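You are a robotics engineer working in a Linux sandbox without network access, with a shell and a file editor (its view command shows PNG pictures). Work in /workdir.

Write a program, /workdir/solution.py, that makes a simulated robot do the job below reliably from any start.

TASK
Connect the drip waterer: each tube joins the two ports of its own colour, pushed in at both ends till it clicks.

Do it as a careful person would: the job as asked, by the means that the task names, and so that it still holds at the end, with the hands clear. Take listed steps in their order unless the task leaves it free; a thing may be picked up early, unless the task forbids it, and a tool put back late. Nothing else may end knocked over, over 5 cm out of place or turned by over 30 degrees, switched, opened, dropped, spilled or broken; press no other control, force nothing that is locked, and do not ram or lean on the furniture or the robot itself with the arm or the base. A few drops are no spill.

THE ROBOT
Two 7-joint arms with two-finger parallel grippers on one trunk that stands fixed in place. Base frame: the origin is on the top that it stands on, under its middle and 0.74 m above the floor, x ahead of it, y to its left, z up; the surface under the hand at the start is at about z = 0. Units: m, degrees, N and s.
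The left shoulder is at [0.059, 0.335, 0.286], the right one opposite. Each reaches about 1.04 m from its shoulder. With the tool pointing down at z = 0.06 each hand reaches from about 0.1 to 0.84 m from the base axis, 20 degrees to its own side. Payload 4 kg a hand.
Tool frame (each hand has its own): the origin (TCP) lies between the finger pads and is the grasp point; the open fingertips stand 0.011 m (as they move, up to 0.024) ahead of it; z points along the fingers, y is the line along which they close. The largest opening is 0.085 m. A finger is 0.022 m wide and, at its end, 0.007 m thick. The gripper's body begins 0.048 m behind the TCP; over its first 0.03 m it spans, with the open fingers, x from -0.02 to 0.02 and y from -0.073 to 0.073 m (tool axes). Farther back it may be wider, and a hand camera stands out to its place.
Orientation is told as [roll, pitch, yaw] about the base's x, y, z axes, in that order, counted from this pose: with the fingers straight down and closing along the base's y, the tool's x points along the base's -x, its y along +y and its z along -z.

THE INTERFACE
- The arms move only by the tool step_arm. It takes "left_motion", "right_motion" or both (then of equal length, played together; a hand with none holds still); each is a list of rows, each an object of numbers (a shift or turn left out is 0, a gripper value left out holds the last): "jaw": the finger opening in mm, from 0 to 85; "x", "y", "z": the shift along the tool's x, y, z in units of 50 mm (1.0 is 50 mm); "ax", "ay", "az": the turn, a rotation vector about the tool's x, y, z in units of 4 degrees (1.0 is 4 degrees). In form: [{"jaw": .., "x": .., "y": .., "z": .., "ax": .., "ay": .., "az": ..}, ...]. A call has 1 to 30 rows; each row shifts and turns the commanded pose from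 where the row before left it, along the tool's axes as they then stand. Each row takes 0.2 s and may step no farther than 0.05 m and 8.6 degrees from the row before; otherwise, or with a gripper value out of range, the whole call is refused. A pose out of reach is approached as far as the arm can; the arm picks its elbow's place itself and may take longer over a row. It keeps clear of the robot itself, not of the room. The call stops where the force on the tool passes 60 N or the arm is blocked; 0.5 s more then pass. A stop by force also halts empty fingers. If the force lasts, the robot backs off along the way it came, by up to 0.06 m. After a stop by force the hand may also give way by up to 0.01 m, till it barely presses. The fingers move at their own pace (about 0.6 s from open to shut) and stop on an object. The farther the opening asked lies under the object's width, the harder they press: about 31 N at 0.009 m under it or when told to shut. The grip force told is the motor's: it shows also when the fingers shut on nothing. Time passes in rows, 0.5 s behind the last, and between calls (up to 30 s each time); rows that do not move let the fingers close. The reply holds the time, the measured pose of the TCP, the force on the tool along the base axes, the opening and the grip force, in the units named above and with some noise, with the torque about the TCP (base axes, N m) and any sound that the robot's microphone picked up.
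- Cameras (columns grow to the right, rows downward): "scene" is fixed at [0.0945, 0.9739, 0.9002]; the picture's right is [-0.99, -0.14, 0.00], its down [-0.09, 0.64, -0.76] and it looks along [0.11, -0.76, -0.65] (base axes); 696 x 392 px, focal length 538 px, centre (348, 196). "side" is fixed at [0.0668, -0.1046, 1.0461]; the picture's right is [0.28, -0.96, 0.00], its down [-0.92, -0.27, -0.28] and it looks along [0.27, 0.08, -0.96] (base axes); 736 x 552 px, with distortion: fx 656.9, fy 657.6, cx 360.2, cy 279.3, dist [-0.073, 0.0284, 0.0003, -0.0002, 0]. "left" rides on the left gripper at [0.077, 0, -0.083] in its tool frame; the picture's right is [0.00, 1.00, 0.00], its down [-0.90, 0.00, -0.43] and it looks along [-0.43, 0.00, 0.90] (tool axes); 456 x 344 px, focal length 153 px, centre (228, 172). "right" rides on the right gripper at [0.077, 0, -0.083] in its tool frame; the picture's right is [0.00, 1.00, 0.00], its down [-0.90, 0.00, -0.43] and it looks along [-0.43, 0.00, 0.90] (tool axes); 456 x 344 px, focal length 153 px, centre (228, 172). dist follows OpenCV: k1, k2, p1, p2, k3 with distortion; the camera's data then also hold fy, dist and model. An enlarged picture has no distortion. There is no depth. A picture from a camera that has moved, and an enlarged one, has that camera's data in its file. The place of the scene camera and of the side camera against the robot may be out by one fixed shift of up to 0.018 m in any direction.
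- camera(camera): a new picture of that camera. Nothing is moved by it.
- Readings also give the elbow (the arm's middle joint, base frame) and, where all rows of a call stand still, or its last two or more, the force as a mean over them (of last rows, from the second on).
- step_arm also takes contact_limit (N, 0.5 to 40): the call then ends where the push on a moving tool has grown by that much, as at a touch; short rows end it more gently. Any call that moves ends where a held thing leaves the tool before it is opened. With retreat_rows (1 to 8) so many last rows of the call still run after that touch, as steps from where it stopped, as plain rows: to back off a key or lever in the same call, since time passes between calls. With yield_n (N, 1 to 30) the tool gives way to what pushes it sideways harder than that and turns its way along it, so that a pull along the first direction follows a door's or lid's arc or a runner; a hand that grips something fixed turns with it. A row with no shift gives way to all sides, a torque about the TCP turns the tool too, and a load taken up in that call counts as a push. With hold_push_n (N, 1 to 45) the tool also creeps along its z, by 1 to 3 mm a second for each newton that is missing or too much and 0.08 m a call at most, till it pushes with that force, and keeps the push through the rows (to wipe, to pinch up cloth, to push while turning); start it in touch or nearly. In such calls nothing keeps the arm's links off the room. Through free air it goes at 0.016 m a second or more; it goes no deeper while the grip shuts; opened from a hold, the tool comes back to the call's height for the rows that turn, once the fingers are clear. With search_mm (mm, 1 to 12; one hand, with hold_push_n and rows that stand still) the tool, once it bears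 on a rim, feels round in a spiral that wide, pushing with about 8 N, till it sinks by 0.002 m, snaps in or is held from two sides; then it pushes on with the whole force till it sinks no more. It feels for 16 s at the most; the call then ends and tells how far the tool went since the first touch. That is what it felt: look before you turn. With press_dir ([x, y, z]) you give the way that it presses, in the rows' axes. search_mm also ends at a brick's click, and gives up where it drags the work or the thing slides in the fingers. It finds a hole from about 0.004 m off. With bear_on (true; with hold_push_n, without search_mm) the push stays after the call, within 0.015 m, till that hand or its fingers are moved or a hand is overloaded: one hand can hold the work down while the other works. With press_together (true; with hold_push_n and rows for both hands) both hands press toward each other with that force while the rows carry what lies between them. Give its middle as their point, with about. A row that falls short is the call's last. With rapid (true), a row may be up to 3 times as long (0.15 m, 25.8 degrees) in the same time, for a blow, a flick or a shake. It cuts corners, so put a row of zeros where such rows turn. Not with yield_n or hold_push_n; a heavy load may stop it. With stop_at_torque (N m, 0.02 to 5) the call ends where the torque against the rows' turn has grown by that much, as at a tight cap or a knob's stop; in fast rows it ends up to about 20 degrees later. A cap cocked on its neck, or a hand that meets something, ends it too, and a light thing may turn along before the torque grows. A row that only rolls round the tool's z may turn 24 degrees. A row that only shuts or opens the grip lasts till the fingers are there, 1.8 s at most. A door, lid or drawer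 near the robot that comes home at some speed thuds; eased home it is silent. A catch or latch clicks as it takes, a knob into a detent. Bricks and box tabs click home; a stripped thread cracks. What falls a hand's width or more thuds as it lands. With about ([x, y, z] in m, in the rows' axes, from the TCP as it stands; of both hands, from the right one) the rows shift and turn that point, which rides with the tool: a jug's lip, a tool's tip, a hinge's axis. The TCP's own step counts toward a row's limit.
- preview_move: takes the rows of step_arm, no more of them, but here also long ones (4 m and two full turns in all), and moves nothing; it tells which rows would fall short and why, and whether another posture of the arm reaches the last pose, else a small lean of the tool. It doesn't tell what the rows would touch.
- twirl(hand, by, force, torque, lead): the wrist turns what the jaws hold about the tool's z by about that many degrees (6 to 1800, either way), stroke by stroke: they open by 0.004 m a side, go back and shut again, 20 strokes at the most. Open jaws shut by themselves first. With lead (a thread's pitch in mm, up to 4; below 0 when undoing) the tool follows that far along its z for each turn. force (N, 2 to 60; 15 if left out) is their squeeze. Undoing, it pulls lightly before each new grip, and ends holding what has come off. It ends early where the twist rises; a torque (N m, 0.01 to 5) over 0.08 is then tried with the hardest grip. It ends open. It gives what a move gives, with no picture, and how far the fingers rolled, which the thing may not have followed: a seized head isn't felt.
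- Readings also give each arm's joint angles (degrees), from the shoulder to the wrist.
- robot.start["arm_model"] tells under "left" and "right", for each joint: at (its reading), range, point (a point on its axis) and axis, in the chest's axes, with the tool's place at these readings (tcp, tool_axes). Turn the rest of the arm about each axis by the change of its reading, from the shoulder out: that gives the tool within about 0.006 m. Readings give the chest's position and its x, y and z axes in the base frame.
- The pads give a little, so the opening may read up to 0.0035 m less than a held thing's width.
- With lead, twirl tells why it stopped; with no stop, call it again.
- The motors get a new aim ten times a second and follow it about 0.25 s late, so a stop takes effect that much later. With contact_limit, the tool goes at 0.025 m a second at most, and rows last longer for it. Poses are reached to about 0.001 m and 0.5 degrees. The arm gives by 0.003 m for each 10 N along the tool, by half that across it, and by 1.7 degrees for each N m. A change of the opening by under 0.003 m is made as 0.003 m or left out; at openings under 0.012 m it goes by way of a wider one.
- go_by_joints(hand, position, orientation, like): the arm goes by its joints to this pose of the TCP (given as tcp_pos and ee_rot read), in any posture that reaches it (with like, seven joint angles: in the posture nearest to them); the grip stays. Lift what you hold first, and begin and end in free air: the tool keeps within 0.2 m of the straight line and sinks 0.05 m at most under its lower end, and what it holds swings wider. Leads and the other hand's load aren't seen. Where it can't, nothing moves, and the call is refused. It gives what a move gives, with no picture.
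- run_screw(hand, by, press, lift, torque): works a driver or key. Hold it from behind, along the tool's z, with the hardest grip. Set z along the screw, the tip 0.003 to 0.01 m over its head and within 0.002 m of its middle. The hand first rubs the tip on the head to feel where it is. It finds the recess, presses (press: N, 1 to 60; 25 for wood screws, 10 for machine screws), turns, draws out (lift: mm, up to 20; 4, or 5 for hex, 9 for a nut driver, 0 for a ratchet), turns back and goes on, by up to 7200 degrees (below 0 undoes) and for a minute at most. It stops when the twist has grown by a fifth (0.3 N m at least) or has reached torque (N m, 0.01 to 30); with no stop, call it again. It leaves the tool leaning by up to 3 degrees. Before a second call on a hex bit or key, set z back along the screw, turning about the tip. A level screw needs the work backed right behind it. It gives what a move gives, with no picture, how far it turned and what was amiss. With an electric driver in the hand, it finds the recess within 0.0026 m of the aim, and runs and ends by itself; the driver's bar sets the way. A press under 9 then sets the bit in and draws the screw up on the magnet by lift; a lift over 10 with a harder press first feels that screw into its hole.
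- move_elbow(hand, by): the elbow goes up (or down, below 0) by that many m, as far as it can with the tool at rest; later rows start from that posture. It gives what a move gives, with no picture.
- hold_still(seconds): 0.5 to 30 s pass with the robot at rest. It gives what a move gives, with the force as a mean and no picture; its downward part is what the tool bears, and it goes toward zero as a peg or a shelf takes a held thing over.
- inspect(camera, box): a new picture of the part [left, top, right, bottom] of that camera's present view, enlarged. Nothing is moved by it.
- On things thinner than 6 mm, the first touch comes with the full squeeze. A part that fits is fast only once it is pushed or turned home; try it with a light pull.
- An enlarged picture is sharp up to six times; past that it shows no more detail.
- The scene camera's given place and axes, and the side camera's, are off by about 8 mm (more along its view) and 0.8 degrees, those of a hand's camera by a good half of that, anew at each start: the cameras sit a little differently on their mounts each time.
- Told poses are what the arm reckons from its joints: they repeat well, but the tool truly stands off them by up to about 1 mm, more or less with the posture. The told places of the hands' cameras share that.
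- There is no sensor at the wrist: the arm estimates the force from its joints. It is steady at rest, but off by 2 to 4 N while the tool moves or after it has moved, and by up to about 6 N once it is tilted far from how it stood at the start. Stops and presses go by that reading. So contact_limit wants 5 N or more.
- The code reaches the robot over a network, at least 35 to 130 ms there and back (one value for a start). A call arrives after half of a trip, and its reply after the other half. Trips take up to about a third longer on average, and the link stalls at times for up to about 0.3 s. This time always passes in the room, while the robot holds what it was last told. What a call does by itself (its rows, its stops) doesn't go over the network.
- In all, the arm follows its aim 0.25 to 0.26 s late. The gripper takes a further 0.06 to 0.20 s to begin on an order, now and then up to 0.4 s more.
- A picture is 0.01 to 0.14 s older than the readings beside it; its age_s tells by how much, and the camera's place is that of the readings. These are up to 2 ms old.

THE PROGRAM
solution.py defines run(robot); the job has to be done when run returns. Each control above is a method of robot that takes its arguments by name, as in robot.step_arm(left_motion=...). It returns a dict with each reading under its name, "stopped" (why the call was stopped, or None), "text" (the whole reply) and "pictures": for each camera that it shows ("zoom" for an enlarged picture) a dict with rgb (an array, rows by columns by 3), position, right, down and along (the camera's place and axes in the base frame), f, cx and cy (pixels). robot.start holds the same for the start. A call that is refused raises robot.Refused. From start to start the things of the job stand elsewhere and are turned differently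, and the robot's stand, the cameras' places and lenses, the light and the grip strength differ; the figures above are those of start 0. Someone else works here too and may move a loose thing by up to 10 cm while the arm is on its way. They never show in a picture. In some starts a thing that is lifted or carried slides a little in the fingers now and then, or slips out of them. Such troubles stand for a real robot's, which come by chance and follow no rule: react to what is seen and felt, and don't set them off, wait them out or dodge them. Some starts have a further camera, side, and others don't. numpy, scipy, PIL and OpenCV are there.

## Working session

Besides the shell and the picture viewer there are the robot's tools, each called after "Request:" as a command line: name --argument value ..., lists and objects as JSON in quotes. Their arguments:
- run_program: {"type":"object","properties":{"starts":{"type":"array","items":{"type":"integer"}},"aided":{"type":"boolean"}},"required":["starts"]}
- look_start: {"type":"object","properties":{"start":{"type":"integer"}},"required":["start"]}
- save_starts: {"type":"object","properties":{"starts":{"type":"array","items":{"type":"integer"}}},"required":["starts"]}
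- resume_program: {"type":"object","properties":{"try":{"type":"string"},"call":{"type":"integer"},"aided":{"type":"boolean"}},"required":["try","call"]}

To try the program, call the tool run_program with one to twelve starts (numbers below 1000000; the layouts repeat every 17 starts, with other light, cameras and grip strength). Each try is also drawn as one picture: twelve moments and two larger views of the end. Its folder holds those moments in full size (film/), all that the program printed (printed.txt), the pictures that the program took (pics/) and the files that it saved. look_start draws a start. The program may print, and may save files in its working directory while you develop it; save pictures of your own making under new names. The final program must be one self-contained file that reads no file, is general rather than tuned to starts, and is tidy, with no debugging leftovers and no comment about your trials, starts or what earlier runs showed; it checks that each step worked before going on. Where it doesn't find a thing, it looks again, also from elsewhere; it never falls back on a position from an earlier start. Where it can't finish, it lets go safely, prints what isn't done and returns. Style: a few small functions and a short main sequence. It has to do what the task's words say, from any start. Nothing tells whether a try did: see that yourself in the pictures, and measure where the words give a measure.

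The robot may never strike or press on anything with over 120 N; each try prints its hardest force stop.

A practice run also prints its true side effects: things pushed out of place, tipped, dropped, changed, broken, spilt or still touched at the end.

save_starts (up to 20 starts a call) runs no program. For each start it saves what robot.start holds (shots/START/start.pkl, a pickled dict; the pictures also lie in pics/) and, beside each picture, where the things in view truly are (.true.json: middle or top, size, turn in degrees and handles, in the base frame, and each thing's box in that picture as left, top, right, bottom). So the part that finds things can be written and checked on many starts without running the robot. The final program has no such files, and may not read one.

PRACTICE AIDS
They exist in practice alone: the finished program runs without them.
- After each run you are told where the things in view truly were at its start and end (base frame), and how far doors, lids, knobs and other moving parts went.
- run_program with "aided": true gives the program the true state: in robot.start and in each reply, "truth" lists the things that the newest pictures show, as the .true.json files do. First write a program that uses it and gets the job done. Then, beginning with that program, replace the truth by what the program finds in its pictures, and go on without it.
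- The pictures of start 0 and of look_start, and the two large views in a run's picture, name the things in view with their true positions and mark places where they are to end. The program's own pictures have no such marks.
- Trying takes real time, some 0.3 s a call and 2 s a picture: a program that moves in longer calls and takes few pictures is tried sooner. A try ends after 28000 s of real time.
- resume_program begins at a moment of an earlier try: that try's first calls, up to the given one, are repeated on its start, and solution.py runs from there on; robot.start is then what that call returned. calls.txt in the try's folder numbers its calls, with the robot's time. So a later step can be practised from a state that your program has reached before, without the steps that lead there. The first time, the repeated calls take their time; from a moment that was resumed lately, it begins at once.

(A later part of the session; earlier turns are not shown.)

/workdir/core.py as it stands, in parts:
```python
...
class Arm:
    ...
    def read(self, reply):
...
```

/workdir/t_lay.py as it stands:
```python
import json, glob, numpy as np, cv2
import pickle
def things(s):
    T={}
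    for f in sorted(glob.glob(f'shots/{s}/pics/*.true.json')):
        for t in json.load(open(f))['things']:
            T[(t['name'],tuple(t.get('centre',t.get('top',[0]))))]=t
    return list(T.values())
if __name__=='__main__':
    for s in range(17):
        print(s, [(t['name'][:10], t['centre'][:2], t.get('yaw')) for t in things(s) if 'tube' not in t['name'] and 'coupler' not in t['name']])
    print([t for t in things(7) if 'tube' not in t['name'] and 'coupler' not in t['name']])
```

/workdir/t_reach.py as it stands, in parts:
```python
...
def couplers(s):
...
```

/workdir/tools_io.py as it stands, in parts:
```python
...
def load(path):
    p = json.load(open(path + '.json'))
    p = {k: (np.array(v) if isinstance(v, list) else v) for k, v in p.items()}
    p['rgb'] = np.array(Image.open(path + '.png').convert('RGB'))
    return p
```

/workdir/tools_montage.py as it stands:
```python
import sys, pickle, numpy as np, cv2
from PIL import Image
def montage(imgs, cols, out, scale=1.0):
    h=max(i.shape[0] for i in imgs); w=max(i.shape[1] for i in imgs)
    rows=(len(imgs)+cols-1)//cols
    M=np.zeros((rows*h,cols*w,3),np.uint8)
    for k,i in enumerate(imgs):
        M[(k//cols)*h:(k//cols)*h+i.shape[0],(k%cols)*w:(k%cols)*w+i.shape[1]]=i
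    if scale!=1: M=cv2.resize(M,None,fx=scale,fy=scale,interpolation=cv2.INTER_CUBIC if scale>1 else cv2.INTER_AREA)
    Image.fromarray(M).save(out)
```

View /workdir/tmp/a.png

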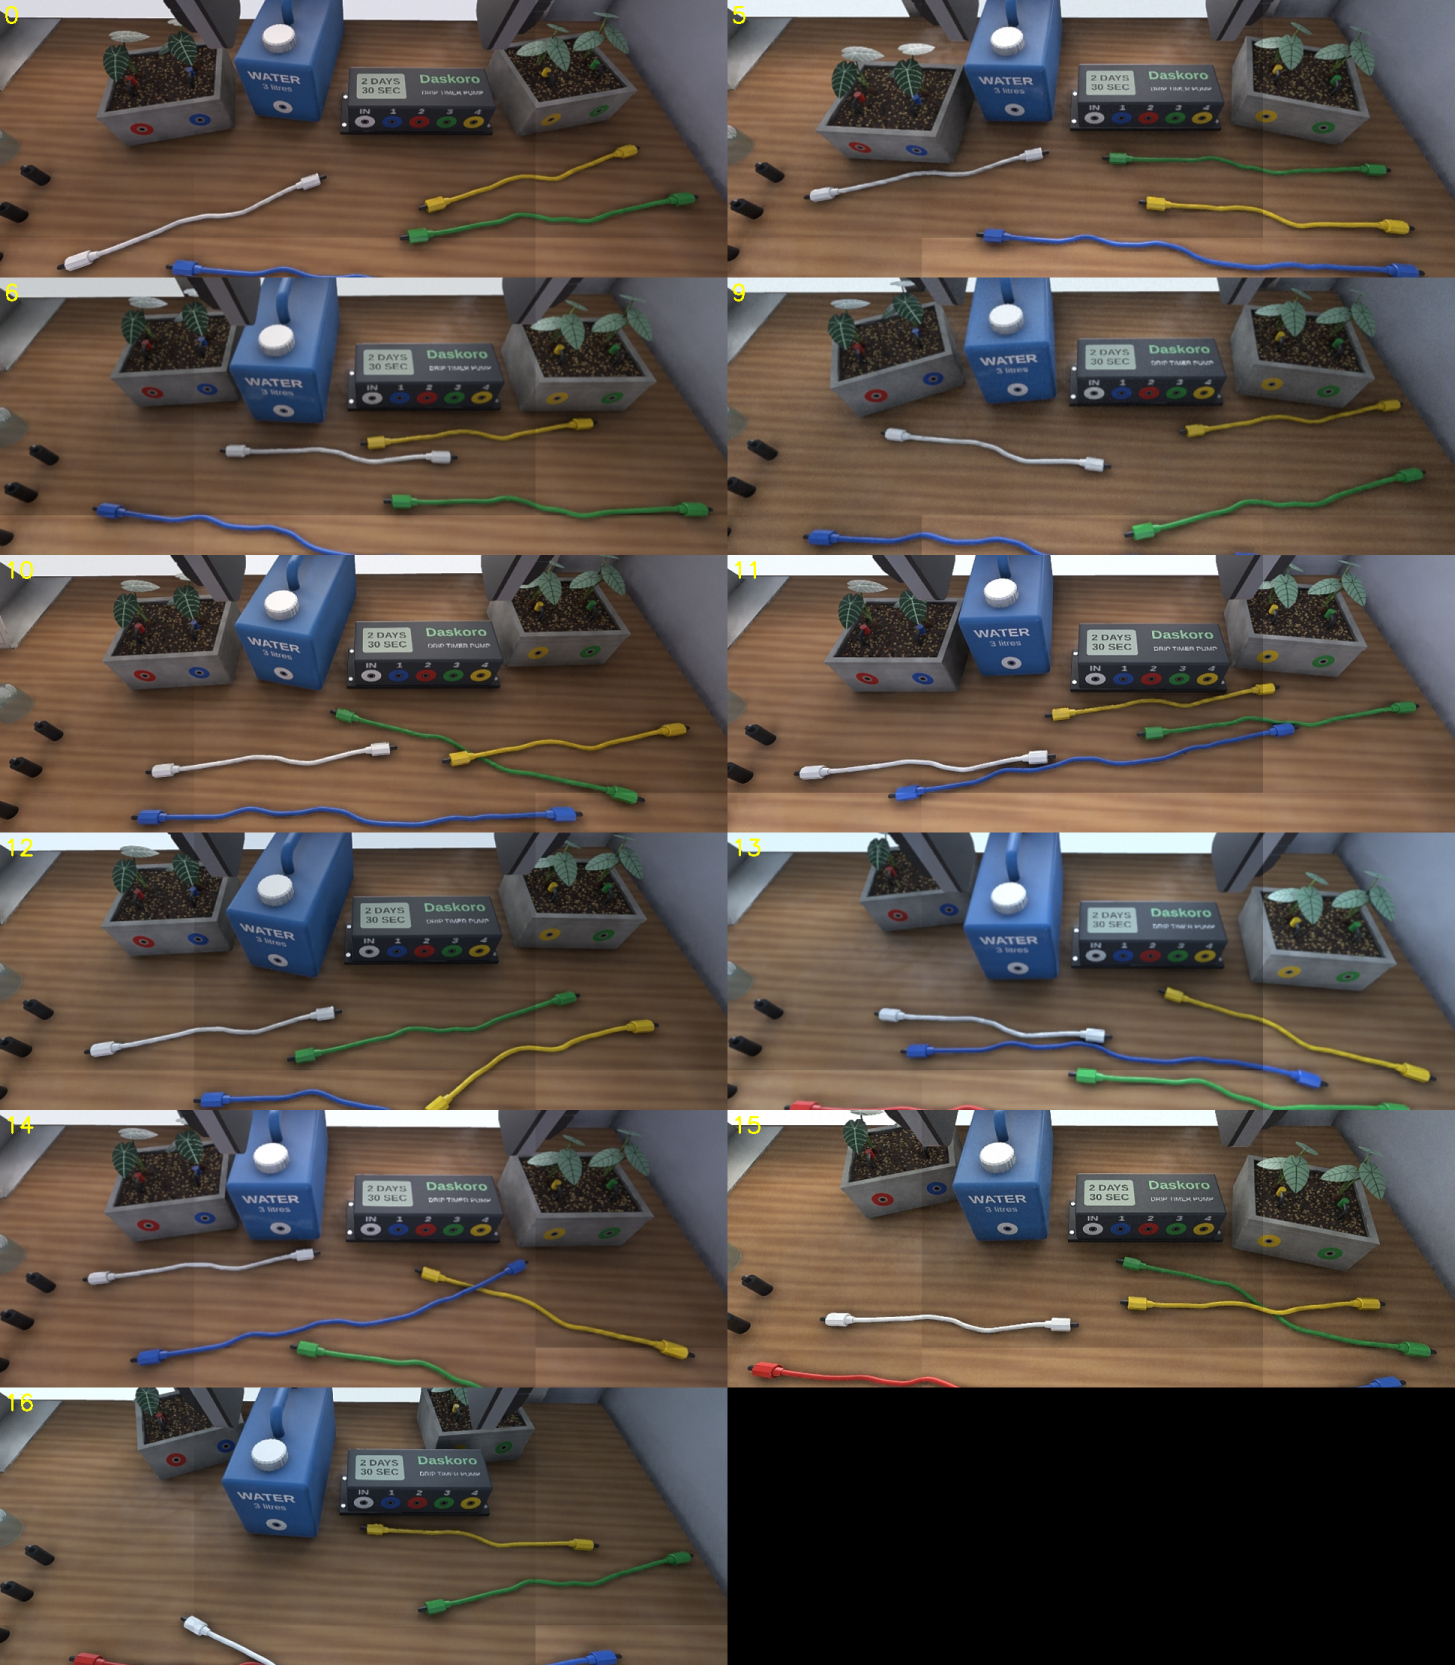

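```bash
cd /workdir && cat > p1.py <<'E'
"""Connect the drip waterer: push both couplers of every tube into the two ports of its colour.

Lengths are in metres and angles in degrees. A lean is (yaw, tilt, roll) of a hand; a pose is (x, y, yaw).
"""
import itertools
from collections import namedtuple

import cv2
import numpy as np
from scipy import ndimage
from scipy.optimize import least_squares, minimize
from scipy.spatial.transform import Rotation

UP = np.array([0.0, 0.0, 1.0])
FINGERS_DOWN = np.diag([-1.0, 1.0, -1.0])
# Hue and its spread for each tube, shortest first, so that later tubes lie round the earlier ones.
HUES = {"white": None, "yellow": (48, 11), "blue": (223, 16), "green": (131, 25), "red": (0, 12)}
PORT_HEIGHT, RING_OUTER, RING_INNER = 0.036, 0.0147, 0.0059
COUPLER_RADIUS, COUPLER_HALF, STEM_LENGTH, TUBE_RADIUS = 0.0075, 0.012, 0.011, 0.003

End = namedtuple("End", "colour centre yaw")


class Setback(Exception):
    """A step did not work; the hand lets go and the job is looked over again."""


# ---------------------------------------------------------------- geometry

def heading(yaw):
    return np.array([np.cos(np.radians(yaw)), np.sin(np.radians(yaw)), 0.0])


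def frame(yaw):
    """Rows: ahead, left and up for something that faces along yaw."""
    return np.array([heading(yaw), heading(yaw + 90), UP])


def attitude(yaw, tilt, roll):
    """Tool axes for a hand that faces along yaw, leans back by tilt and rolls about that heading."""
    return Rotation.from_euler("yxz", [-tilt, roll, yaw], degrees=True).as_matrix() @ FINGERS_DOWN


def ramp(x, zero, one):
    return np.clip((x - zero) / (one - zero), 0, 1)


def lattice(*axes):
    return np.stack(np.meshgrid(*axes, indexing="ij"), -1).reshape(-1, len(axes))


def circles(yaw, radii, angles):
    """Points (angles by radii by 3) on upright circles that face along yaw; angle 0 is the top."""
    angles = np.radians(angles)[:, None]
    return (np.cos(angles) * UP - np.sin(angles) * heading(yaw + 90))[:, None] * np.asarray(radii)[:, None]


def barrel(*sections):
    """Corners of an eight-sided body along x, from its (x, half width) sections."""
    angles = np.radians(np.arange(22.5, 360, 45))
    return np.array([[x, r * 1.082 * np.cos(a), r * 1.082 * np.sin(a)] for x, r in sections for a in angles])


BODY = barrel((-0.012, 0.0065), (-0.011, 0.0075), (0.011, 0.0075), (0.012, 0.0065))
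BOOT = barrel((-0.020, 0.0037), (-0.012, 0.0046))
STEM = barrel((0.012, 0.0028), (0.022, 0.0028), (0.023, 0.002))
TAIL = barrel((-0.040, 0.008), (-0.020, 0.0037))


class Station:
    """A thing with ports. Its pose is that of the middle of the face that bears them, looking into it."""

    def __init__(self, name, ports, least_tilt, *blocks):
        self.name, self.ports, self.least_tilt = name, ports, least_tilt
        self.blocks = [((near, -half, 0), (far, half, top)) for near, far, half, top in blocks]
        self.joined = set()
        self.pose = self.home = None

    def open_ports(self):
        return [colour for colour in self.ports if colour not in self.joined]

    def at(self, local, pose=None):
        """Points given in this station's own axes, as places in the room."""
        x, y, yaw = self.pose if pose is None else pose
        return np.asarray(local) @ frame(yaw) + [x, y, 0]

    def port(self, colour, pose=None):
        return self.at([0, self.ports[colour], PORT_HEIGHT], pose)

    def boxes(self):
        plugs = [((-0.032, self.ports[c] - COUPLER_RADIUS, PORT_HEIGHT - COUPLER_RADIUS),
                  (0, self.ports[c] + COUPLER_RADIUS, PORT_HEIGHT + COUPLER_RADIUS)) for c in self.joined]
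        return np.array(self.blocks + plugs)

    def gap(self, points, pose=None):
        """The least distance from these points to the station; below zero where one is inside."""
        x, y, yaw = self.pose if pose is None else pose
        local = ((points - [x, y, 0]) @ frame(yaw).T)[:, None]
        boxes = self.boxes()
        beyond = np.maximum(boxes[:, 0] - local, local - boxes[:, 1])
        return (np.linalg.norm(np.maximum(beyond, 0), axis=-1) + np.minimum(beyond.max(-1), 0)).min()


def make_stations():
    """The kit: where each port sits to the left of its face's middle, and blocks (near, far, half width, top)."""
    trough, plants = (0, 0.13, 0.08, 0.075), (0.03, 0.13, 0.08, 0.155)
    return [Station("pump", {"white": 0.08, "blue": 0.04, "red": 0.0, "green": -0.04, "yellow": -0.08}, 10, (0, 0.075, 0.104, 0.072)),
            Station("canister", {"white": 0.0}, 25, (0, 0.23, 0.055, 0.128), (0.01, 0.21, 0.025, 0.166)),
            Station("left planter", {"red": 0.04, "blue": -0.04}, 10, trough, plants),
            Station("right planter", {"yellow": 0.04, "green": -0.04}, 10, trough, plants)]


# ---------------------------------------------------------------- seeing

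class View:
    """A hand camera's picture, with its pose corrected for how the camera sits on its mount."""

    def __init__(self, picture, mount):
        self.picture, self.rgb, self.tints = picture, picture["rgb"], {}
        told = np.column_stack([picture["right"], picture["down"], picture["along"]])
        self.origin = picture["position"] + told @ mount[:3]
        self.axes = (Rotation.from_matrix(told) * Rotation.from_rotvec(mount[3:])).as_matrix()
        self.f, self.centre = picture["f"], np.array([picture["cx"], picture["cy"]])

    def project(self, points):
        local = (points - self.origin) @ self.axes
        return self.centre + self.f * local[..., :2] / np.maximum(local[..., 2:], 1e-3)

    def onto(self, pixels, point, normal):
        """Where the rays through these pixels meet a plane."""
        flat = (pixels - self.centre) / self.f
        rays = np.concatenate([flat, np.ones_like(flat[..., :1])], -1) @ self.axes.T
        return self.origin + rays * ((point - self.origin) @ normal / (rays @ normal))[..., None]

    def sample(self, image, points):
        """Values of an image of this view at points in the room; zero outside the picture."""
        pixels = (self.project(points) - 0.5).astype(np.float32)
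        flat = np.resize(pixels, (pixels.size // 2048 + 1, 1024, 2))
        values = cv2.remap(np.asarray(image, np.float32), flat, None, cv2.INTER_LINEAR)
        return values.reshape(-1, *image.shape[2:])[:pixels.size // 2].reshape(pixels.shape[:-1] + image.shape[2:])

    def tint(self, colour):
        """How much each pixel looks like this colour, from 0 to 1."""
        if not self.tints:
            smooth = cv2.GaussianBlur(self.rgb.astype(np.float32) / 255, (0, 0), 0.7)
            hue, saturation, value = cv2.split(cv2.cvtColor(smooth, cv2.COLOR_RGB2HSV))
            for name, band in HUES.items():
                if band is None:
                    self.tints[name] = ramp(saturation, 0.28, 0.18) * ramp(value, 0.25, 0.40)
                else:
                    off = np.abs((hue - band[0] + 180) % 360 - 180)
                    self.tints[name] = ramp(off, band[1] + 3, band[1] - 3) * ramp(saturation, 0.25, 0.42) * ramp(value, 0.06, 0.12)
        return self.tints[colour]

    def blank(self, stations):
        """Take the stations out of the tints, so that only the tubes remain."""
        for station, colour in itertools.product(stations, HUES):
            for low, high in station.boxes():
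                corners = self.project(station.at(lattice(*zip(low - 0.003, high + 0.003))))
                cv2.fillConvexPoly(self.tint(colour), cv2.convexHull(corners.astype(np.int32)), 0)


def spot_rings(view, colour):
    """The likeliest open ports of this colour in a picture, as (score, centre)."""
    tint = view.tint(colour)
    places = lattice(np.arange(0.3, 0.72, 0.002), np.arange(-0.48, 0.48, 0.002), [PORT_HEIGHT])
    places = places[(view.sample(tint, places[:, None] + [0.01 * UP, -0.01 * UP]) > 0.3).all(1)]
    places = places[view.sample(view.rgb, places).max(1) < 0.8 * view.sample(view.rgb, places + 0.01 * UP).max(1)]
    scores = np.zeros(len(places))
    for yaw in (-25, 0, 25):
        points = places[:, None, None] + circles(yaw, [0.002, 0.0085, 0.012, 0.019], np.arange(0, 360, 30))
        rgb, coloured = view.sample(view.rgb, points), view.sample(tint, points)
        paint = np.median(rgb[:, :, 1:3], (1, 2), keepdims=True) + 1
        alike = (coloured * ramp(np.linalg.norm(rgb - paint, axis=-1) / np.linalg.norm(paint, axis=-1), 0.35, 0.15)).mean(1)
        scores = np.maximum(scores, coloured[..., 1:3].mean((1, 2)) * (1 - alike[:, 0]) * (1 - alike[:, 3]))
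    found = []
    while scores.max(initial=0) > 0.65 and len(found) < 4:
        found.append((scores.max(), places[scores.argmax()]))
        scores[np.linalg.norm(places - found[-1][1], axis=1) < 0.02] = 0
    return found


def ring_edges(view, centre, yaw):
    """Pixels on the outer and inner rim of a port's ring, and the radius that each should have."""
    angles = np.arange(0, 360, 7.5)
    paint = np.median(view.sample(view.rgb, centre + circles(yaw, [0.009, 0.011], angles)), (0, 1))
    pixels, radii = [], []
    for radius, span in ((RING_OUTER, 0.0035), (RING_INNER, -0.002)):
        points = centre + circles(yaw, radius + np.linspace(-span, span, 41), angles)
        change = np.linalg.norm(view.sample(view.rgb, points) - paint, axis=-1)
        slope = ndimage.gaussian_filter1d(change, 2.5, axis=1, order=1)
        k = slope.argmax(1)
        sound = (k > 2) & (k < 38) & (change[:, 0] < 0.3 * np.linalg.norm(paint)) & (slope.max(1) > 0.8)
        pixels.append(view.project(points[np.arange(len(k)), k])[sound])
        radii.append(np.full(sound.sum(), radius))
    return np.concatenate(pixels), np.concatenate(radii)


def ring_misfit(view, edges, centre, yaw):
    """How far, in millimetres, each of these edge pixels lies off its rim."""
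    return (np.linalg.norm(view.onto(edges[0], centre, heading(yaw)) - centre, axis=1) - edges[1]) * 1000


def locate(view, station, rings):
    """The pose of a station from the rings spotted in a picture, and the colours of those that are its own."""
    def matches(pose):
        return {colour: (score * np.exp(-(np.linalg.norm(centre - station.port(colour, pose)) / 0.007) ** 2), centre)
                for colour in station.ports for score, centre in rings[colour]
                if np.linalg.norm(centre - station.port(colour, pose)) < 0.008}

    poses = [np.r_[(centre - left * heading(yaw + 90))[:2], yaw] for colour, left in station.ports.items()
             for _, centre in rings[colour] for yaw in sorted(range(-44, 45, 2), key=abs)]
    if not poses:
        return None, []
    pose = max(poses, key=lambda p: round(sum(score for score, _ in matches(p).values()), 3))
    seen = {colour: centre for colour, (_, centre) in matches(pose).items()}
    for _ in range(4):
        edges = {colour: ring_edges(view, centre, pose[2]) for colour, centre in seen.items()}
        if sum(len(radii) for _, radii in edges.values()) < 20:
            return None, []
        pose = least_squares(lambda p: np.concatenate([ring_misfit(view, e, station.port(c, p), p[2]) for c, e in edges.items()]),
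                             pose, loss="soft_l1", f_scale=0.3, x_scale=[0.001, 0.001, 1]).x
        seen = {colour: station.port(colour, pose) for colour in seen}
    return pose, list(seen)


def fit_mount(pictures, pump, fingers):
    """How a camera sits on its mount, and the pump's pose, from pictures of its open ports taken from several sides.

    fingers is (picture, point between the fingertips, column of that picture about which they are mirrored).
    """
    sightings = []
    for picture in pictures:
        view = View(picture, np.zeros(6))
        for colour in pump.open_ports():
            for _, centre in spot_rings(view, colour)[:1]:
                for _ in range(3):
                    edges = ring_edges(view, centre, pump.pose[2])
                    centre = least_squares(lambda c: np.r_[ring_misfit(view, edges, c, pump.pose[2]), c - centre], centre,
                                           loss="soft_l1", f_scale=0.3, x_scale=0.001).x
                if len(edges[1]) > 50 and np.linalg.norm(centre - pump.port(colour)) < 0.035:
                    sightings.append((picture, colour, edges))

    def misfit(x):
        views = {id(picture): View(picture, x[:6]) for picture in pictures}
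        rims = [ring_misfit(views[id(picture)], edges, pump.port(colour, x[6:9]) + x[9] * UP, x[8]) for picture, colour, edges in sightings]
        aside = View(fingers[0], x[:6]).project(fingers[1])[0] - fingers[2]
        return np.concatenate(rims + [x[:3] * 100, x[3:6] * 50, np.full(100, aside / 7), np.full(30, x[9] * 300)])

    fit = least_squares(misfit, np.r_[np.zeros(6), pump.pose, 0], loss="soft_l1", f_scale=0.3, x_scale=[0.001] * 3 + [0.005] * 3 + [0.001, 0.001, 1, 0.001])
    log("   mount", fit.x, len(sightings), np.median(np.abs(fit.fun)))  #D
    if len({id(picture) for picture, _, _ in sightings}) < 4 or np.median(np.abs(fit.fun)) > 0.4:
        raise Setback("the camera's mount could not be measured")
    return fit.x[:6], fit.x[6:9]


def mirror_column(view, middle):
    """The column of a picture about which the fingers, with this point between them, are mirror images."""
    column, row = np.round(view.project(middle)).astype(int)
    grey = cv2.GaussianBlur(view.rgb[max(row - 20, 0):row + 70].astype(np.float32).mean(2), (0, 0), 1.2)
    slope = np.clip(np.gradient(grey, axis=1), -4, 4)
    columns = np.arange(max(column - 70, 110), min(column + 70, grey.shape[1] - 110))
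    scores = [-(slope[:, c + 45:c + 110] * slope[:, c - 110:c - 45][:, ::-1]).sum() for c in columns]
    return columns[np.argmax(scores)]


def coupler_match(view, colour, centre, yaw):
    """How well a coupler at this place explains the picture: (outline, dark stem), each from 0 to 1."""
    shapes = [view.project(centre + part @ frame(yaw)) - 0.5 for part in (BODY, BOOT, STEM, TAIL)]
    halo = int(0.003 * view.f / max((centre - view.origin) @ view.axes[:, 2], 0.05)) + 1
    low = np.floor(np.vstack(shapes[:3]).min(0)).astype(int) - halo - 1
    high = np.ceil(np.vstack(shapes[:3]).max(0)).astype(int) + halo + 2
    if low.min() < 0 or high[0] > view.rgb.shape[1] or high[1] > view.rgb.shape[0]:
        return 0.0, 0.0
    window = np.s_[low[1]:high[1], low[0]:high[0]]
    tint, grey = view.tint(colour)[window], view.rgb[window].max(2)
    scale = max(1, 160 // max(tint.shape))
    masks = []
    for shape in shapes:
        mask = np.zeros((tint.shape[0] * scale, tint.shape[1] * scale), np.uint8)
        corners = np.round(((shape - low + 0.5) * scale - 0.5) * 16).astype(np.int32)
        cv2.fillConvexPoly(mask, cv2.convexHull(corners), 255, cv2.LINE_AA, 4)
        masks.append(cv2.resize(mask, tint.shape[::-1], interpolation=cv2.INTER_AREA) / np.float32(255))
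    solid = np.maximum(masks[0], masks[1])
    around = np.clip(cv2.dilate(solid, np.ones((2 * halo + 1,) * 2)) - np.maximum(solid, masks[3]), 0, 1)
    stem = np.clip(masks[2] - solid, 0, 1)
    dark = (1 - tint) * ramp(grey / ((grey * solid).sum() / solid.sum() + 1), 0.75, 0.45)
    return (tint * solid).sum() / (solid.sum() + (tint * around).sum()), (dark * stem).sum() / (stem.sum() + 1)


def fit_coupler(view, colour, near):
    """The coupler that lies on the table near a point, and how well it matches."""
    def match(x):
        centre = np.array([x[0], x[1], COUPLER_RADIUS])
        return np.dot(coupler_match(view, colour, centre, x[2]), [0.9, 0.1])

    def polish(yaw):
        start = np.array([near[0], near[1], yaw])
        simplex = np.vstack([start, start + np.diag([0.002, 0.002, 8])])
        x = minimize(lambda x: -match(x), start, method="Nelder-Mead", options={"initial_simplex": simplex, "fatol": 2e-4, "xatol": 9}).x
        return End(colour, np.array([x[0], x[1], COUPLER_RADIUS]), (x[2] + 180) % 360 - 180), match(x)

    def tube_behind(end):
        line = np.linspace(0.022, 0.036, 8)[:, None] * heading(end.yaw)
        return (view.sample(view.tint(colour), end.centre - 0.002 * UP - line) - view.sample(view.tint(colour), end.centre + line)).mean()

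    yaw = max(range(0, 360, 15), key=lambda yaw: match([near[0], near[1], yaw]))
    return max(polish(yaw), polish(yaw + 180), key=lambda fit: fit[1] + 0.2 * tube_behind(fit[0]))


def spot_couplers(view, colour):
    """The couplers of this colour that lie on the table in a picture, the surest first."""
    xs, ys = np.arange(0.09, 0.62, 0.001), np.arange(-0.46, 0.46, 0.001)
    places = lattice(xs, ys, [COUPLER_RADIUS]).reshape(len(xs), len(ys), 3)
    depth = ndimage.distance_transform_edt(ndimage.binary_closing(view.sample(view.tint(colour), places) > 0.5))
    labels, _ = ndimage.label(depth > 5.5)
    found = []
    for k, box in enumerate(ndimage.find_objects(labels), 1):
        core = labels[box] == k
        if depth[box][core].max() < 17 and max(core.shape) < 90:
            found.append(fit_coupler(view, colour, np.average(places[box][core], 0, (depth[box][core] - 5.5) ** 3)))
    log("   couplers", colour, [(e.centre[:2], round(e.yaw), round(m, 2)) for e, m in found if m > 0.5])  #D
    return [end for end, match in sorted(found, key=lambda fit: -fit[1]) if match > 0.7]


def trace(view, end):
    """Points on the tube behind a coupler: (distance from the coupler, point, yaw toward it)."""
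    point, yaw = end.centre * [1, 1, 0] + TUBE_RADIUS * UP - 0.025 * heading(end.yaw), end.yaw
    for distance in np.arange(0.035, 0.24, 0.01):
        yaws = yaw + np.arange(-45, 46, 5)
        rays = point - np.array([heading(a) for a in yaws])[:, None] * np.arange(0.004, 0.025, 0.002)[:, None]
        cover = view.sample(cv2.GaussianBlur(view.tint(end.colour), (0, 0), 1.5), rays).mean(1)
        if cover.max() < 0.25:
            return
        yaw = yaws[cover.argmax()]
        point = point - 0.01 * heading(yaw)
        yield distance, point, yaw


def other_tubes(view, colour):
    return np.max([view.tint(other) for other in HUES if other != colour], 0)


def crowded(view, others, centre, yaw, radius, jaw):
    """Whether another tube lies where the fingers would come down beside this point."""
    reach = np.arange(radius + 0.002, jaw / 2000 + 0.0085, 0.001)
    prints = lattice(np.arange(-0.014, 0.0141, 0.001), np.r_[-reach, reach], [0]) @ frame(yaw)
    return (view.sample(others, centre * [1, 1, 0] + 0.004 * UP + prints) > 0.5).sum() > 20


def sight_socket(view, colour, port, yaw, roll):
    """Where a port's socket is, seen through the gap between the fingers; None if it is not near that place."""
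    shifts = lattice([0], np.arange(-0.007, 0.0071, 0.00025), np.arange(-0.006, 0.0061, 0.00025)) @ frame(yaw)
    around, top = np.arange(0, 360, 15), roll + np.arange(-24, 25, 6)
    pairs = np.vstack([circles(yaw, [RING_INNER - 0.0005, RING_INNER + 0.0005], around), circles(yaw, [0.0028, 0.0037], around),
                       circles(yaw, [RING_OUTER - 0.0005, RING_OUTER + 0.0005], top)])
    rgb = view.sample(view.rgb, port + shifts[:, None, None] + pairs)
    scores = np.tanh(np.linalg.norm(rgb[:, :, 0] - rgb[:, :, 1], axis=-1) / 40).mean(1)
    socket = port + shifts[scores.argmax()]
    painted = view.sample(view.tint(colour), socket + circles(yaw, [0.008, 0.010, 0.012], top)).mean()
    log("   socket", frame(yaw) @ (socket - port) * 1000, round(scores.max(), 2), round(painted, 2))  #D
    return view.onto(view.project(socket), port, UP) if scores.max() > 0.45 and painted > 0.3 else None
E
cat > dbg.py <<'E'
np.set_printoptions(precision=4, suppress=True, linewidth=220)  #D
def log(*a):  #D
    print(" ".join(str(x) for x in a).replace("array", "").replace("np.float64", "").replace("np.float32", ""))  #D
E
cat > t_sur.py <<'E'
import pickle, time, sys, glob
exec(open('p1.py').read()); exec(open('dbg.py').read())
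from t_reach import couplers
_log=log
def data(s): return pickle.load(open((glob.glob(f'runs/008_start{s}/data.pkl')+glob.glob(f'runs/007_start{s}/data.pkl'))[0],'rb'))
if __name__=='__main__':
  res={}
  for s in range(17):
    d=data(s); t0=time.time()
    S=make_stations(); pump=S[0]
    v=View(d['left','pano'],np.zeros(6))
    pump.pose,seen=locate(v,pump,{c:spot_rings(v,c) for c in HUES})
    pic,place,axes,_=d['left','fingers']; mid=place+axes@[0.011,0,0.012]
    col=mirror_column(View(pic,np.zeros(6)),mid)
    log(s,'pump',pump.pose,len(seen),col,View(pic,np.zeros(6)).project(mid))
    m,pump.pose=fit_mount(d['left','cal'],pump,(pic,mid,col))
    t1=time.time()
    v=View(d['left','pano'],m)
    rings={c:[r for r in spot_rings(v,c) if np.linalg.norm(r[1]-pump.port(c))>0.02] for c in HUES}
    out=[]
    for st in S[1:]:
        st.pose,seen=locate(v,st,rings); out.append((st.pose,seen))
    log('   ',out,{c:[round(r[0],2) for r in rings[c]] for c in HUES})
    t2=time.time()
    v.blank(S); T=couplers(s); errs=[]; ends=[]
    log=lambda *a:None
    for c in HUES:
        es=spot_couplers(v,c); ends+=es
        if len(es)!=2: _log('   !!',c,es)
        for e in es:
            t=min([t for t in T if t[0]==c],key=lambda t:np.linalg.norm(t[1]-e.centre))
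            errs.append((np.linalg.norm((t[1]-e.centre)[:2])*1000,abs((t[2]-e.yaw+180)%360-180)))
    log=_log
    log('    coupler err max',np.max(errs,0).round(1),'times',np.round([t1-t0,t2-t1,time.time()-t2],1))
    res[s]=(m,[st.pose for st in S],[tuple(e) for e in ends])
  pickle.dump(res,open('tmp/sur.pkl','wb'))
E
python3 t_sur.py
```

```text
0 pump [ 0.474 -0.051 -0.223] 5 246 [231.383  94.452]
   mount [-0.002  0.001 -0.003 -0.005 -0.002 -0.004  0.479 -0.055 -0.074 -0.   ] 25 0.12105347602625084
    [(([ 0.505,  0.15 , -7.426]), ['white']), (([ 0.472,  0.306, 12.241]), ['red', 'blue']), (([ 0.492, -0.29 , 12.108]), ['yellow'])] {'white': [(0.97), (0.73), (0.67)], 'yellow': [(0.85)], 'blue': [(0.97), (0.67)], 'green': [], 'red': [(0.96)]}
   !! white [End(colour='white', centre=([0.293, 0.367, 0.007]), yaw=(111.27915806288956)), End(colour='white', centre=([0.397, 0.1  , 0.007]), yaw=(-70.18369665974808)), End(colour='white', centre=([0.397, 0.1  , 0.007]), yaw=(-70.05281537760379))]
    coupler err max [2.7 2.7] times [1.6 0.3 0.8]
1 pump [ 0.48  -0.05  -0.366] 5 247 [224.892  32.713]
   mount [-0.002  0.001  0.008  0.002 -0.005 -0.001  0.48  -0.054 -0.13   0.   ] 25 0.1252746091736461
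    [(([0.479, 0.145, 3.125]), ['white']), (([ 0.481,  0.314, 11.577]), ['red', 'blue']), (([  0.437,  -0.277, -17.642]), ['yellow', 'green'])] {'white': [(0.99), (0.7)], 'yellow': [(1.0)], 'blue': [(0.98), (0.67)], 'green': [(0.87)], 'red': [(0.98)]}
    coupler err max [4.1 2.8] times [1.5 0.3 0.7]
2 pump [ 0.483 -0.054 -0.22 ] 5 229 [225.54   37.919]
   mount [-0.    -0.005  0.001 -0.001 -0.002 -0.003  0.48  -0.055  0.114 -0.001] 25 0.10291999900986565
    [(([ 0.491,  0.157, -6.945]), ['white']), (([0.472, 0.315, 3.135]), ['red', 'blue']), (([  0.565,  -0.232, -13.063]), ['yellow', 'green'])] {'white': [(0.97)], 'yellow': [(1.0)], 'blue': [(1.0), (0.84)], 'green': [(0.97)], 'red': [(1.0), (0.68)]}
    coupler err max [2.7 2.7] times [1.4 0.3 0.7]
3 pump [ 0.483 -0.053  0.046] 5 235 [225.831  40.352]
   mount [-0.001 -0.002 -0.005  0.002  0.002  0.001  0.479 -0.054 -0.017  0.001] 25 0.21883102344383115
    [(([0.498, 0.135, 1.305]), ['white']), (([ 0.557,  0.3  , 18.295]), ['red', 'blue']), (([  0.482,  -0.28 , -10.215]), ['yellow', 'green'])] {'white': [(1.0), (0.68)], 'yellow': [(0.96), (0.67)], 'blue': [(0.99), (0.74)], 'green': [(0.9)], 'red': [(1.0)]}
   !! yellow [End(colour='yellow', centre=([ 0.297, -0.055,  0.007]), yaw=(109.8638099448566)), End(colour='yellow', centre=([ 0.297, -0.055,  0.007]), yaw=(111.27553688212538)), End(colour='yellow', centre=([ 0.38 , -0.35 ,  0.007]), yaw=(-77.31148954081516))]
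    coupler err max [3.7 2.8] times [1.5 0.3 1.1]
4 pump [ 0.477 -0.053 -0.765] 5 230 [223.153  39.018]
   mount [-0.001  0.     0.009 -0.    -0.002 -0.012  0.479 -0.054  0.253  0.   ] 25 0.1318665053933552
    [(([ 0.438,  0.15 , -4.402]), ['white']), (([ 0.428,  0.316, 15.903]), ['red', 'blue']), (([ 0.479, -0.291,  0.418]), ['yellow', 'green'])] {'white': [(0.99), (0.66)], 'yellow': [(1.0)], 'blue': [(0.94), (0.78)], 'green': [(0.85)], 'red': [(0.93)]}
   !! blue [End(colour='blue', centre=([ 0.447, -0.154,  0.007]), yaw=(-68.71921314507642)), End(colour='blue', centre=([0.327, 0.317, 0.007]), yaw=(119.91477808824152)), End(colour='blue', centre=([0.327, 0.317, 0.007]), yaw=(120.30785760864569))]
    coupler err max [2.5 4.6] times [1.6 0.4 0.8]
5 pump [ 0.485 -0.052  0.32 ] 5 226 [230.928  90.254]
   mount [ 0.002 -0.002 -0.009  0.003 -0.009  0.001  0.48  -0.055  0.053  0.   ] 25 0.12908049983192948
    [(([ 0.495,  0.145, -0.867]), ['white']), (([ 0.427,  0.31 , -3.383]), ['red', 'blue']), (([  0.473,  -0.271, -14.831]), ['yellow', 'green'])] {'white': [(0.99)], 'yellow': [(1.0)], 'blue': [(0.97)], 'green': [(0.85)], 'red': [(0.95)]}
    coupler err max [2.5 2.2] times [1.5 0.4 0.8]
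6 pump [ 0.476 -0.059  0.48 ] 5 203 [231.415  98.691]
   mount [ 0.005  0.001 -0.001 -0.003  0.002  0.003  0.479 -0.055  0.225 -0.   ] 25 0.21341096096258103
    [(([ 0.457,  0.152, -3.061]), ['white']), (([0.493, 0.312, 4.163]), ['red', 'blue']), (([ 0.478, -0.283,  0.603]), ['yellow', 'green'])] {'white': [(0.99), (0.66)], 'yellow': [(1.0)], 'blue': [(0.99), (0.77)], 'green': [(0.91)], 'red': [(1.0)]}
    coupler err max [2.8 3.9] times [1.5 0.3 0.8]
7 pump [ 0.477 -0.048 -0.415] 5 238 [223.143  35.661]
   mount [-0.001 -0.002  0.009 -0.007 -0.009 -0.004  0.48  -0.054 -0.048 -0.001] 25 0.18042464231258398
    [(([0.455, 0.15 , 2.397]), ['white']), (([ 0.498,  0.315, 11.35 ]), ['red', 'blue']), (([  0.565,  -0.178, -29.86 ]), ['green'])] {'white': [(0.99), (0.8), (0.7)], 'yellow': [], 'blue': [(1.0), (0.78)], 'green': [(0.96)], 'red': [(0.97)]}
    coupler err max [5.8 4.5] times [1.6 0.3 0.8]
8 pump [ 0.477 -0.058 -0.561] 5 204 [223.942  36.063]
   mount [ 0.002  0.001  0.006 -0.    -0.001 -0.007  0.479 -0.055 -0.011 -0.001] 25 0.14453776453447492
    [(([ 0.485,  0.141, -2.442]), ['white']), (([ 0.506,  0.308, 24.224]), ['red', 'blue']), (([ 0.509, -0.283, -3.275]), ['yellow', 'green'])] {'white': [(1.0), (0.8)], 'yellow': [(1.0), (0.67)], 'blue': [(1.0), (0.79)], 'green': [(0.94)], 'red': [(1.0)]}
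    coupler err max [2.4 3. ] times [1.8 0.3 1. ]
9 pump [ 0.487 -0.056  0.18 ] 5 226 [233.266  93.107]
   mount [ 0.001 -0.005  0.001 -0.    -0.007  0.004  0.479 -0.055  0.064 -0.   ] 25 0.2196009176351544
    [(([0.487, 0.135, 5.867]), ['white']), (([ 0.492,  0.301, 22.939]), ['red', 'blue']), (([  0.489,  -0.281, -10.068]), ['yellow', 'green'])] {'white': [(0.98)], 'yellow': [(0.99)], 'blue': [(1.0), (0.71)], 'green': [(0.92)], 'red': [(1.0)]}
   !! yellow [End(colour='yellow', centre=([ 0.477, -0.429,  0.007]), yaw=(-82.71625964311613)), End(colour='yellow', centre=([ 0.476, -0.429,  0.007]), yaw=(-82.0800885595961)), End(colour='yellow', centre=([ 0.433, -0.122,  0.007]), yaw=(98.05140517567742)), End(colour='yellow', centre=([ 0.434, -0.121,  0.007]), yaw=(97.10255864243072)), End(colour='yellow', centre=([ 0.434, -0.121,  0.007]), yaw=(110.4651127296919))]
    coupler err max [ 5.2 11.9] times [1.4 0.3 1.3]
10 pump [ 0.478 -0.059 -0.012] 5 234 [230.735  94.048]
   mount [-0.002 -0.    -0.004 -0.003  0.01   0.002  0.479 -0.056 -0.173 -0.   ] 25 0.11724655464809101
    [(([  0.484,   0.154, -12.981]), ['white']), (([0.484, 0.321, 3.606]), ['red', 'blue']), (([ 0.522, -0.272,  1.168]), ['yellow', 'green'])] {'white': [(0.93)], 'yellow': [(1.0)], 'blue': [(0.98), (0.77)], 'green': [(0.94)], 'red': [(1.0)]}
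   !! yellow [End(colour='yellow', centre=([ 0.405, -0.395,  0.007]), yaw=(-82.27700226493084)), End(colour='yellow', centre=([ 0.364, -0.091,  0.007]), yaw=(98.86414110242345)), End(colour='yellow', centre=([ 0.364, -0.092,  0.007]), yaw=(99.29309545952918))]
    coupler err max [2.6 2.6] times [1.4 0.3 0.8]
11 pump [ 0.471 -0.055 -0.007] 5 249 [226.403  91.391]
   mount [-0.003 -0.     0.009 -0.014  0.006  0.002  0.48  -0.055  0.021 -0.   ] 25 0.12220371555256163
    [(([0.508, 0.15 , 3.299]), ['white']), (([ 0.479,  0.313, -0.046]), ['red', 'blue']), (([ 0.517, -0.273, -6.638]), ['yellow', 'green'])] {'white': [(0.99)], 'yellow': [(1.0)], 'blue': [(1.0)], 'green': [(0.96)], 'red': [(1.0), (0.65)]}
    coupler err max [2.5 2.9] times [1.6 0.4 0.8]
12 pump [ 0.479 -0.057  0.37 ] 5 212 [229.037  95.368]
   mount [ 0.002  0.001  0.003  0.002  0.     0.006  0.479 -0.054  0.05  -0.   ] 25 0.12900277653967285
    [(([  0.464,   0.157, -12.88 ]), ['white']), (([0.501, 0.321, 3.061]), ['red', 'blue']), (([ 0.507, -0.285, -1.625]), ['yellow', 'green'])] {'white': [(0.85)], 'yellow': [(1.0)], 'blue': [(1.0), (0.9)], 'green': [(0.97)], 'red': [(1.0)]}
    coupler err max [3.  1.8] times [1.5 0.3 0.7]
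13 pump [ 0.473 -0.055 -0.021] 5 226 [226.318  96.608]
   mount [-0.     0.004 -0.004 -0.003  0.004 -0.002  0.479 -0.054 -0.044  0.   ] 25 0.17145117124928166
    [(([0.457, 0.137, 1.89 ]), ['white']), (([0.563, 0.305, 9.71 ]), ['red', 'blue']), (([ 0.449, -0.288, -5.257]), ['yellow', 'green'])] {'white': [(0.9)], 'yellow': [(0.99)], 'blue': [(1.0), (0.8)], 'green': [(0.91)], 'red': [(0.96)]}
   !! white [End(colour='white', centre=([0.371, 0.026, 0.007]), yaw=(-97.03801195786798)), End(colour='white', centre=([0.398, 0.313, 0.007]), yaw=(87.42949435437913)), End(colour='white', centre=([0.398, 0.313, 0.007]), yaw=(87.14352599234292))]
   !! yellow [End(colour='yellow', centre=([ 0.322, -0.374,  0.007]), yaw=(-110.0407540767086)), End(colour='yellow', centre=([ 0.323, -0.375,  0.007]), yaw=(-109.76568552700314)), End(colour='yellow', centre=([ 0.322, -0.374,  0.007]), yaw=(-105.10871865036745)), End(colour='yellow', centre=([ 0.43 , -0.085,  0.007]), yaw=(71.49576135479995))]
    coupler err max [2.7 6.1] times [1.5 0.3 3.6]
14 pump [ 0.478 -0.058 -0.419] 5 196 [232.221  90.678]
   mount [ 0.005  0.001  0.001  0.    -0.004 -0.004  0.48  -0.055 -0.125  0.   ] 25 0.09371407307420289
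    [(([0.481, 0.156, 1.073]), ['white']), (([0.492, 0.31 , 9.963]), ['red', 'blue']), (([ 0.474, -0.281,  1.304]), ['yellow', 'green'])] {'white': [(0.98), (0.66), (0.65)], 'yellow': [(1.0)], 'blue': [(0.99), (0.7)], 'green': [(0.89)], 'red': [(0.98)]}
    coupler err max [2.7 4. ] times [1.6 0.3 0.9]
15 pump [ 0.48  -0.052 -0.202] 5 243 [224.419  92.432]
   mount [-0.002 -0.     0.006  0.001 -0.004 -0.001  0.479 -0.055  0.003  0.001] 25 0.1429599717226362
    [(([0.48 , 0.149, 1.293]), ['white']), (([ 0.546,  0.31 , 16.738]), ['red', 'blue']), (([  0.448,  -0.261, -15.031]), ['yellow', 'green'])] {'white': [(1.0), (0.76), (0.72)], 'yellow': [(1.0), (0.71), (0.7)], 'blue': [(1.0)], 'green': [(0.89)], 'red': [(1.0)]}
    coupler err max [2.1 3.7] times [1.7 0.3 0.7]
16 pump [ 0.487 -0.048 -0.181] 5 252 [232.279  93.124]
   mount [-0.002 -0.002 -0.011  0.008 -0.014 -0.004  0.479 -0.057  0.109 -0.   ] 25 0.2940451216752434
    [(([ 0.44 ,  0.145, -4.615]), ['white']), (([ 0.579,  0.289, 23.382]), ['red', 'blue']), (([ 0.592, -0.178,  6.922]), ['green'])] {'white': [(0.93), (0.67)], 'yellow': [], 'blue': [(1.0), (0.82)], 'green': [(0.96)], 'red': [(1.0)]}
    coupler err max [5.5 1.3] times [1.8 0.3 2.1]
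```

```bash
cd /workdir && cat > t_a.py <<'E'
from t_sur import *
from tools_montage import *
res=pickle.load(open('tmp/sur.pkl','rb'))
L=[]
for s in (16,9,6,3,13,0):
    d=data(s); pic,place,axes,_=d['left','fingers']; mid=place+axes@[0.011,0,0.012]
    col=mirror_column(View(pic,np.zeros(6)),mid); i=pic['rgb'].copy(); i[:,col]=(255,255,0); 
    u=View(pic,res[s][0]).project(mid); cv2.circle(i,tuple(np.round(u).astype(int)),3,(255,0,0),-1); L.append(i)
d=data(0); v=View(d['left','pano'],res[0][0]); st=make_stations()[3]; st.pose=res[0][1][3]
u=v.project(st.port('green')).astype(int); L.append(cv2.resize(v.rgb[u[1]-21:u[1]+22,u[0]-28:u[0]+29],(456,344),interpolation=cv2.INTER_NEAREST))
L.append(cv2.resize(np.dstack([(v.tint('green')*255).astype(np.uint8)]*3)[u[1]-21:u[1]+22,u[0]-28:u[0]+29],(456,344),interpolation=cv2.INTER_NEAREST))
L.append(data(16)['left','cal'][0]['rgb'])
montage(L,3,'tmp/a.png',0.9)
E
python3 t_a.py
```

```text
(no output)
```

View /workdir/tmp/a.png

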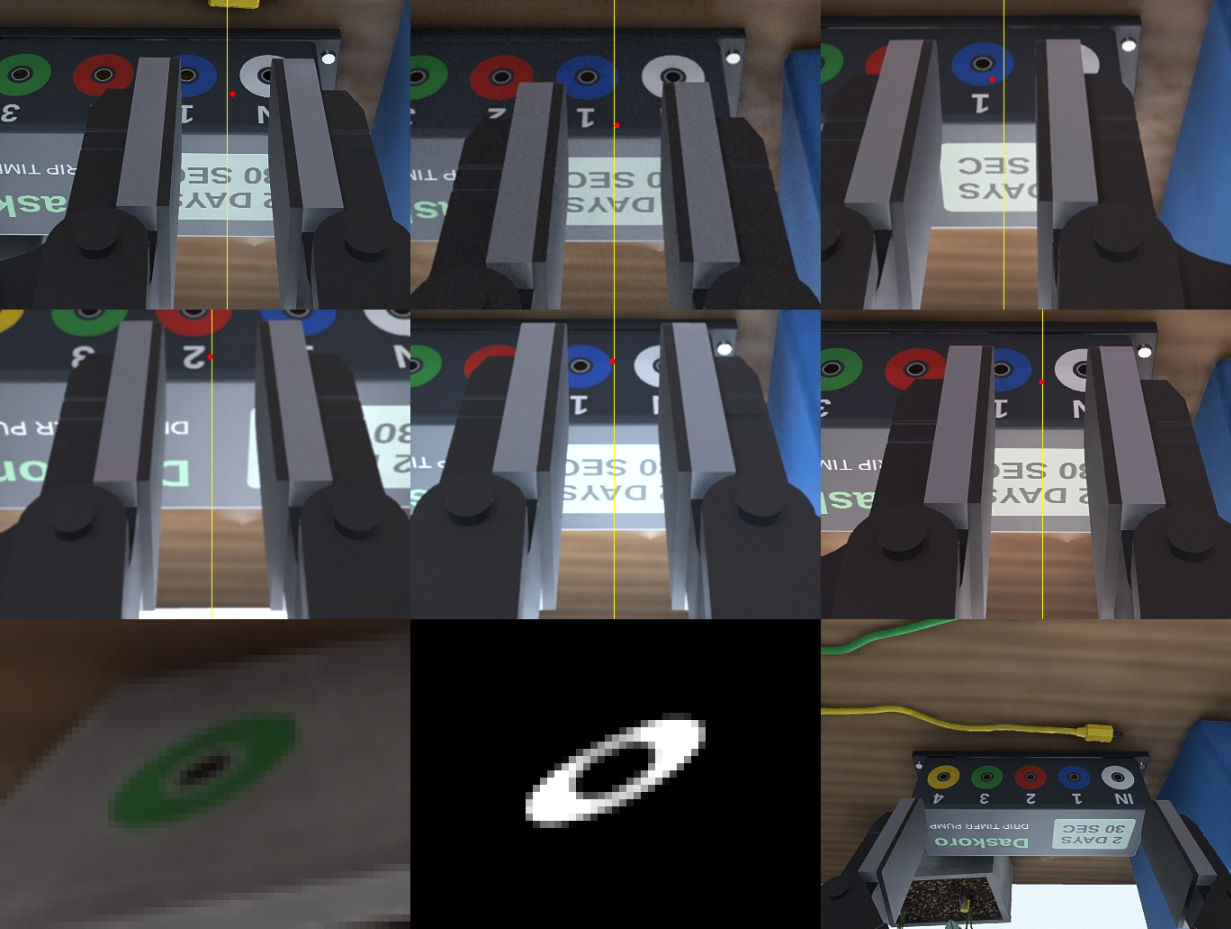

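```bash
cd /workdir && cat > t_a.py <<'E'
from t_sur import *
import t_sur
from tools_montage import *
res=pickle.load(open('tmp/sur.pkl','rb'))
def sight(pictures,pump):
    sightings=[]
    for k,picture in enumerate(pictures):
        view = View(picture, np.zeros(6))
        for colour in pump.open_ports():
            for _, centre in [r for r in spot_rings(view, colour) if np.linalg.norm(r[1]-pump.port(colour))<0.03][:1]:
                for _ in range(3):
                    edges = ring_edges(view, centre, pump.pose[2])
                    centre = least_squares(lambda c: np.r_[ring_misfit(view, edges, c, pump.pose[2]), c - centre], centre, loss="soft_l1", f_scale=0.3, x_scale=0.001).x
                if len(edges[1]) > 50: sightings.append((k, colour, edges))
    return sightings
def ba(pictures,sightings,pump,fingers,wf,ws,wz,wr):
    n=len(pictures)
    def misfit(x):
        views=[View(p,x[:6]) for p in pictures]; sh=x[11:].reshape(n,3)
        rims=[ring_misfit(views[k],e,pump.port(c,x[6:9])+x[9]*UP+sh[k],x[8])-wr*x[10]*np.where(e[1]>0.01,1,-1) for k,c,e in sightings]
        aside=View(fingers[0],x[:6]).project(fingers[1])[0]-fingers[2]
        r=np.concatenate(rims); r=0.3*np.sign(r)*np.sqrt(2*(np.sqrt(1+(r/0.3)**2)-1))
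        return np.r_[r,x[:3]*200,x[3:6]*100,aside*wf,x[9]*wz,x[11:]*ws,x[10]]
    return least_squares(misfit,np.r_[np.zeros(6),pump.pose,0,0,np.zeros(3*n)],x_scale=[0.001]*3+[0.005]*3+[0.001,0.001,1,0.001,0.1]+[0.001]*3*n,xtol=1e-4,ftol=1e-4).x
V={'rigid':(5,3,1e5,2000,0),'rigid+pano':(6,3,1e5,2000,0),'rigid+pano+r':(6,3,1e5,2000,1),'loose':(5,3,2000,2000,0),'loose+pano':(6,3,2000,2000,0),'loose+pano+r':(6,3,2000,2000,1),'looser':(6,3,700,1000,1)}
E_={k:[] for k in V}
for s in range(17):
    d=data(s); pump=make_stations()[0]; pump.pose=res[s][1][0]
    pic,place,axes,_=d['left','fingers']; mid=place+axes@[0.011,0,0.012]; col=mirror_column(View(pic,np.zeros(6)),mid)
    P=d['left','cal']+[d['left','pano']]; sg=sight(P,pump); T=couplers(s)
    v0=View(d['left','pano'],res[s][0])
    for k,(n,wf,ws,wz,wr) in V.items():
        x=ba(P[:n],[g for g in sg if g[0]<n],pump,(pic,mid,col),wf,ws,wz,wr)
        v=View(d['left','pano'],x[:6]); e=[]
        for c,p,yaw in res[s][2]:
            t=min([t for t in T if t[0]==c],key=lambda t:np.linalg.norm(t[1]-p))
            e.append(np.linalg.norm((v.onto(v0.project(p),p,UP)-t[1]-0.0015*heading(t[2]))[:2])*1000)
        E_[k].append((np.mean(e),np.max(e),x[6]*1000,x[7]*1000,x[9]*1000))
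for k in V: a=np.array(E_[k]); print(k,a.mean(0).round(2),a.std(0).round(2),a.max(0).round(2))
E
time python3 t_a.py
```

```text
rigid [  3.03   4.84 479.34 -54.9   -0.08] [0.47 1.21 0.49 0.67 0.39] [  4.26   7.57 480.15 -53.59   0.57]
rigid+pano [  3.01   4.52 479.33 -54.97  -0.08] [0.55 1.33 0.49 0.59 0.39] [  4.66   8.89 480.14 -54.04   0.57]
rigid+pano+r [  3.02   4.54 479.33 -54.97  -0.08] [0.57 1.37 0.49 0.59 0.39] [  4.79   9.12 480.14 -54.03   0.58]
loose [  2.75   4.06 479.36 -54.93   0.01] [0.16 0.59 0.47 0.57 0.06] [  2.99   5.64 480.   -53.96   0.11]
loose+pano [  2.73   3.97 479.4  -54.96   0.01] [0.15 0.59 0.47 0.58 0.06] [  2.99   5.7  480.04 -54.09   0.1 ]
loose+pano+r [  2.72   3.96 479.4  -54.96   0.  ] [0.16 0.59 0.47 0.58 0.06] [  3.02   5.71 480.05 -54.08   0.1 ]
looser [  2.77   4.03 479.45 -54.89   0.05] [0.2  0.63 0.61 0.63 0.15] [  3.16   5.93 480.61 -53.96   0.28]
real	1m14.752s
user	1m57.517s
sys	0m1.366s
```

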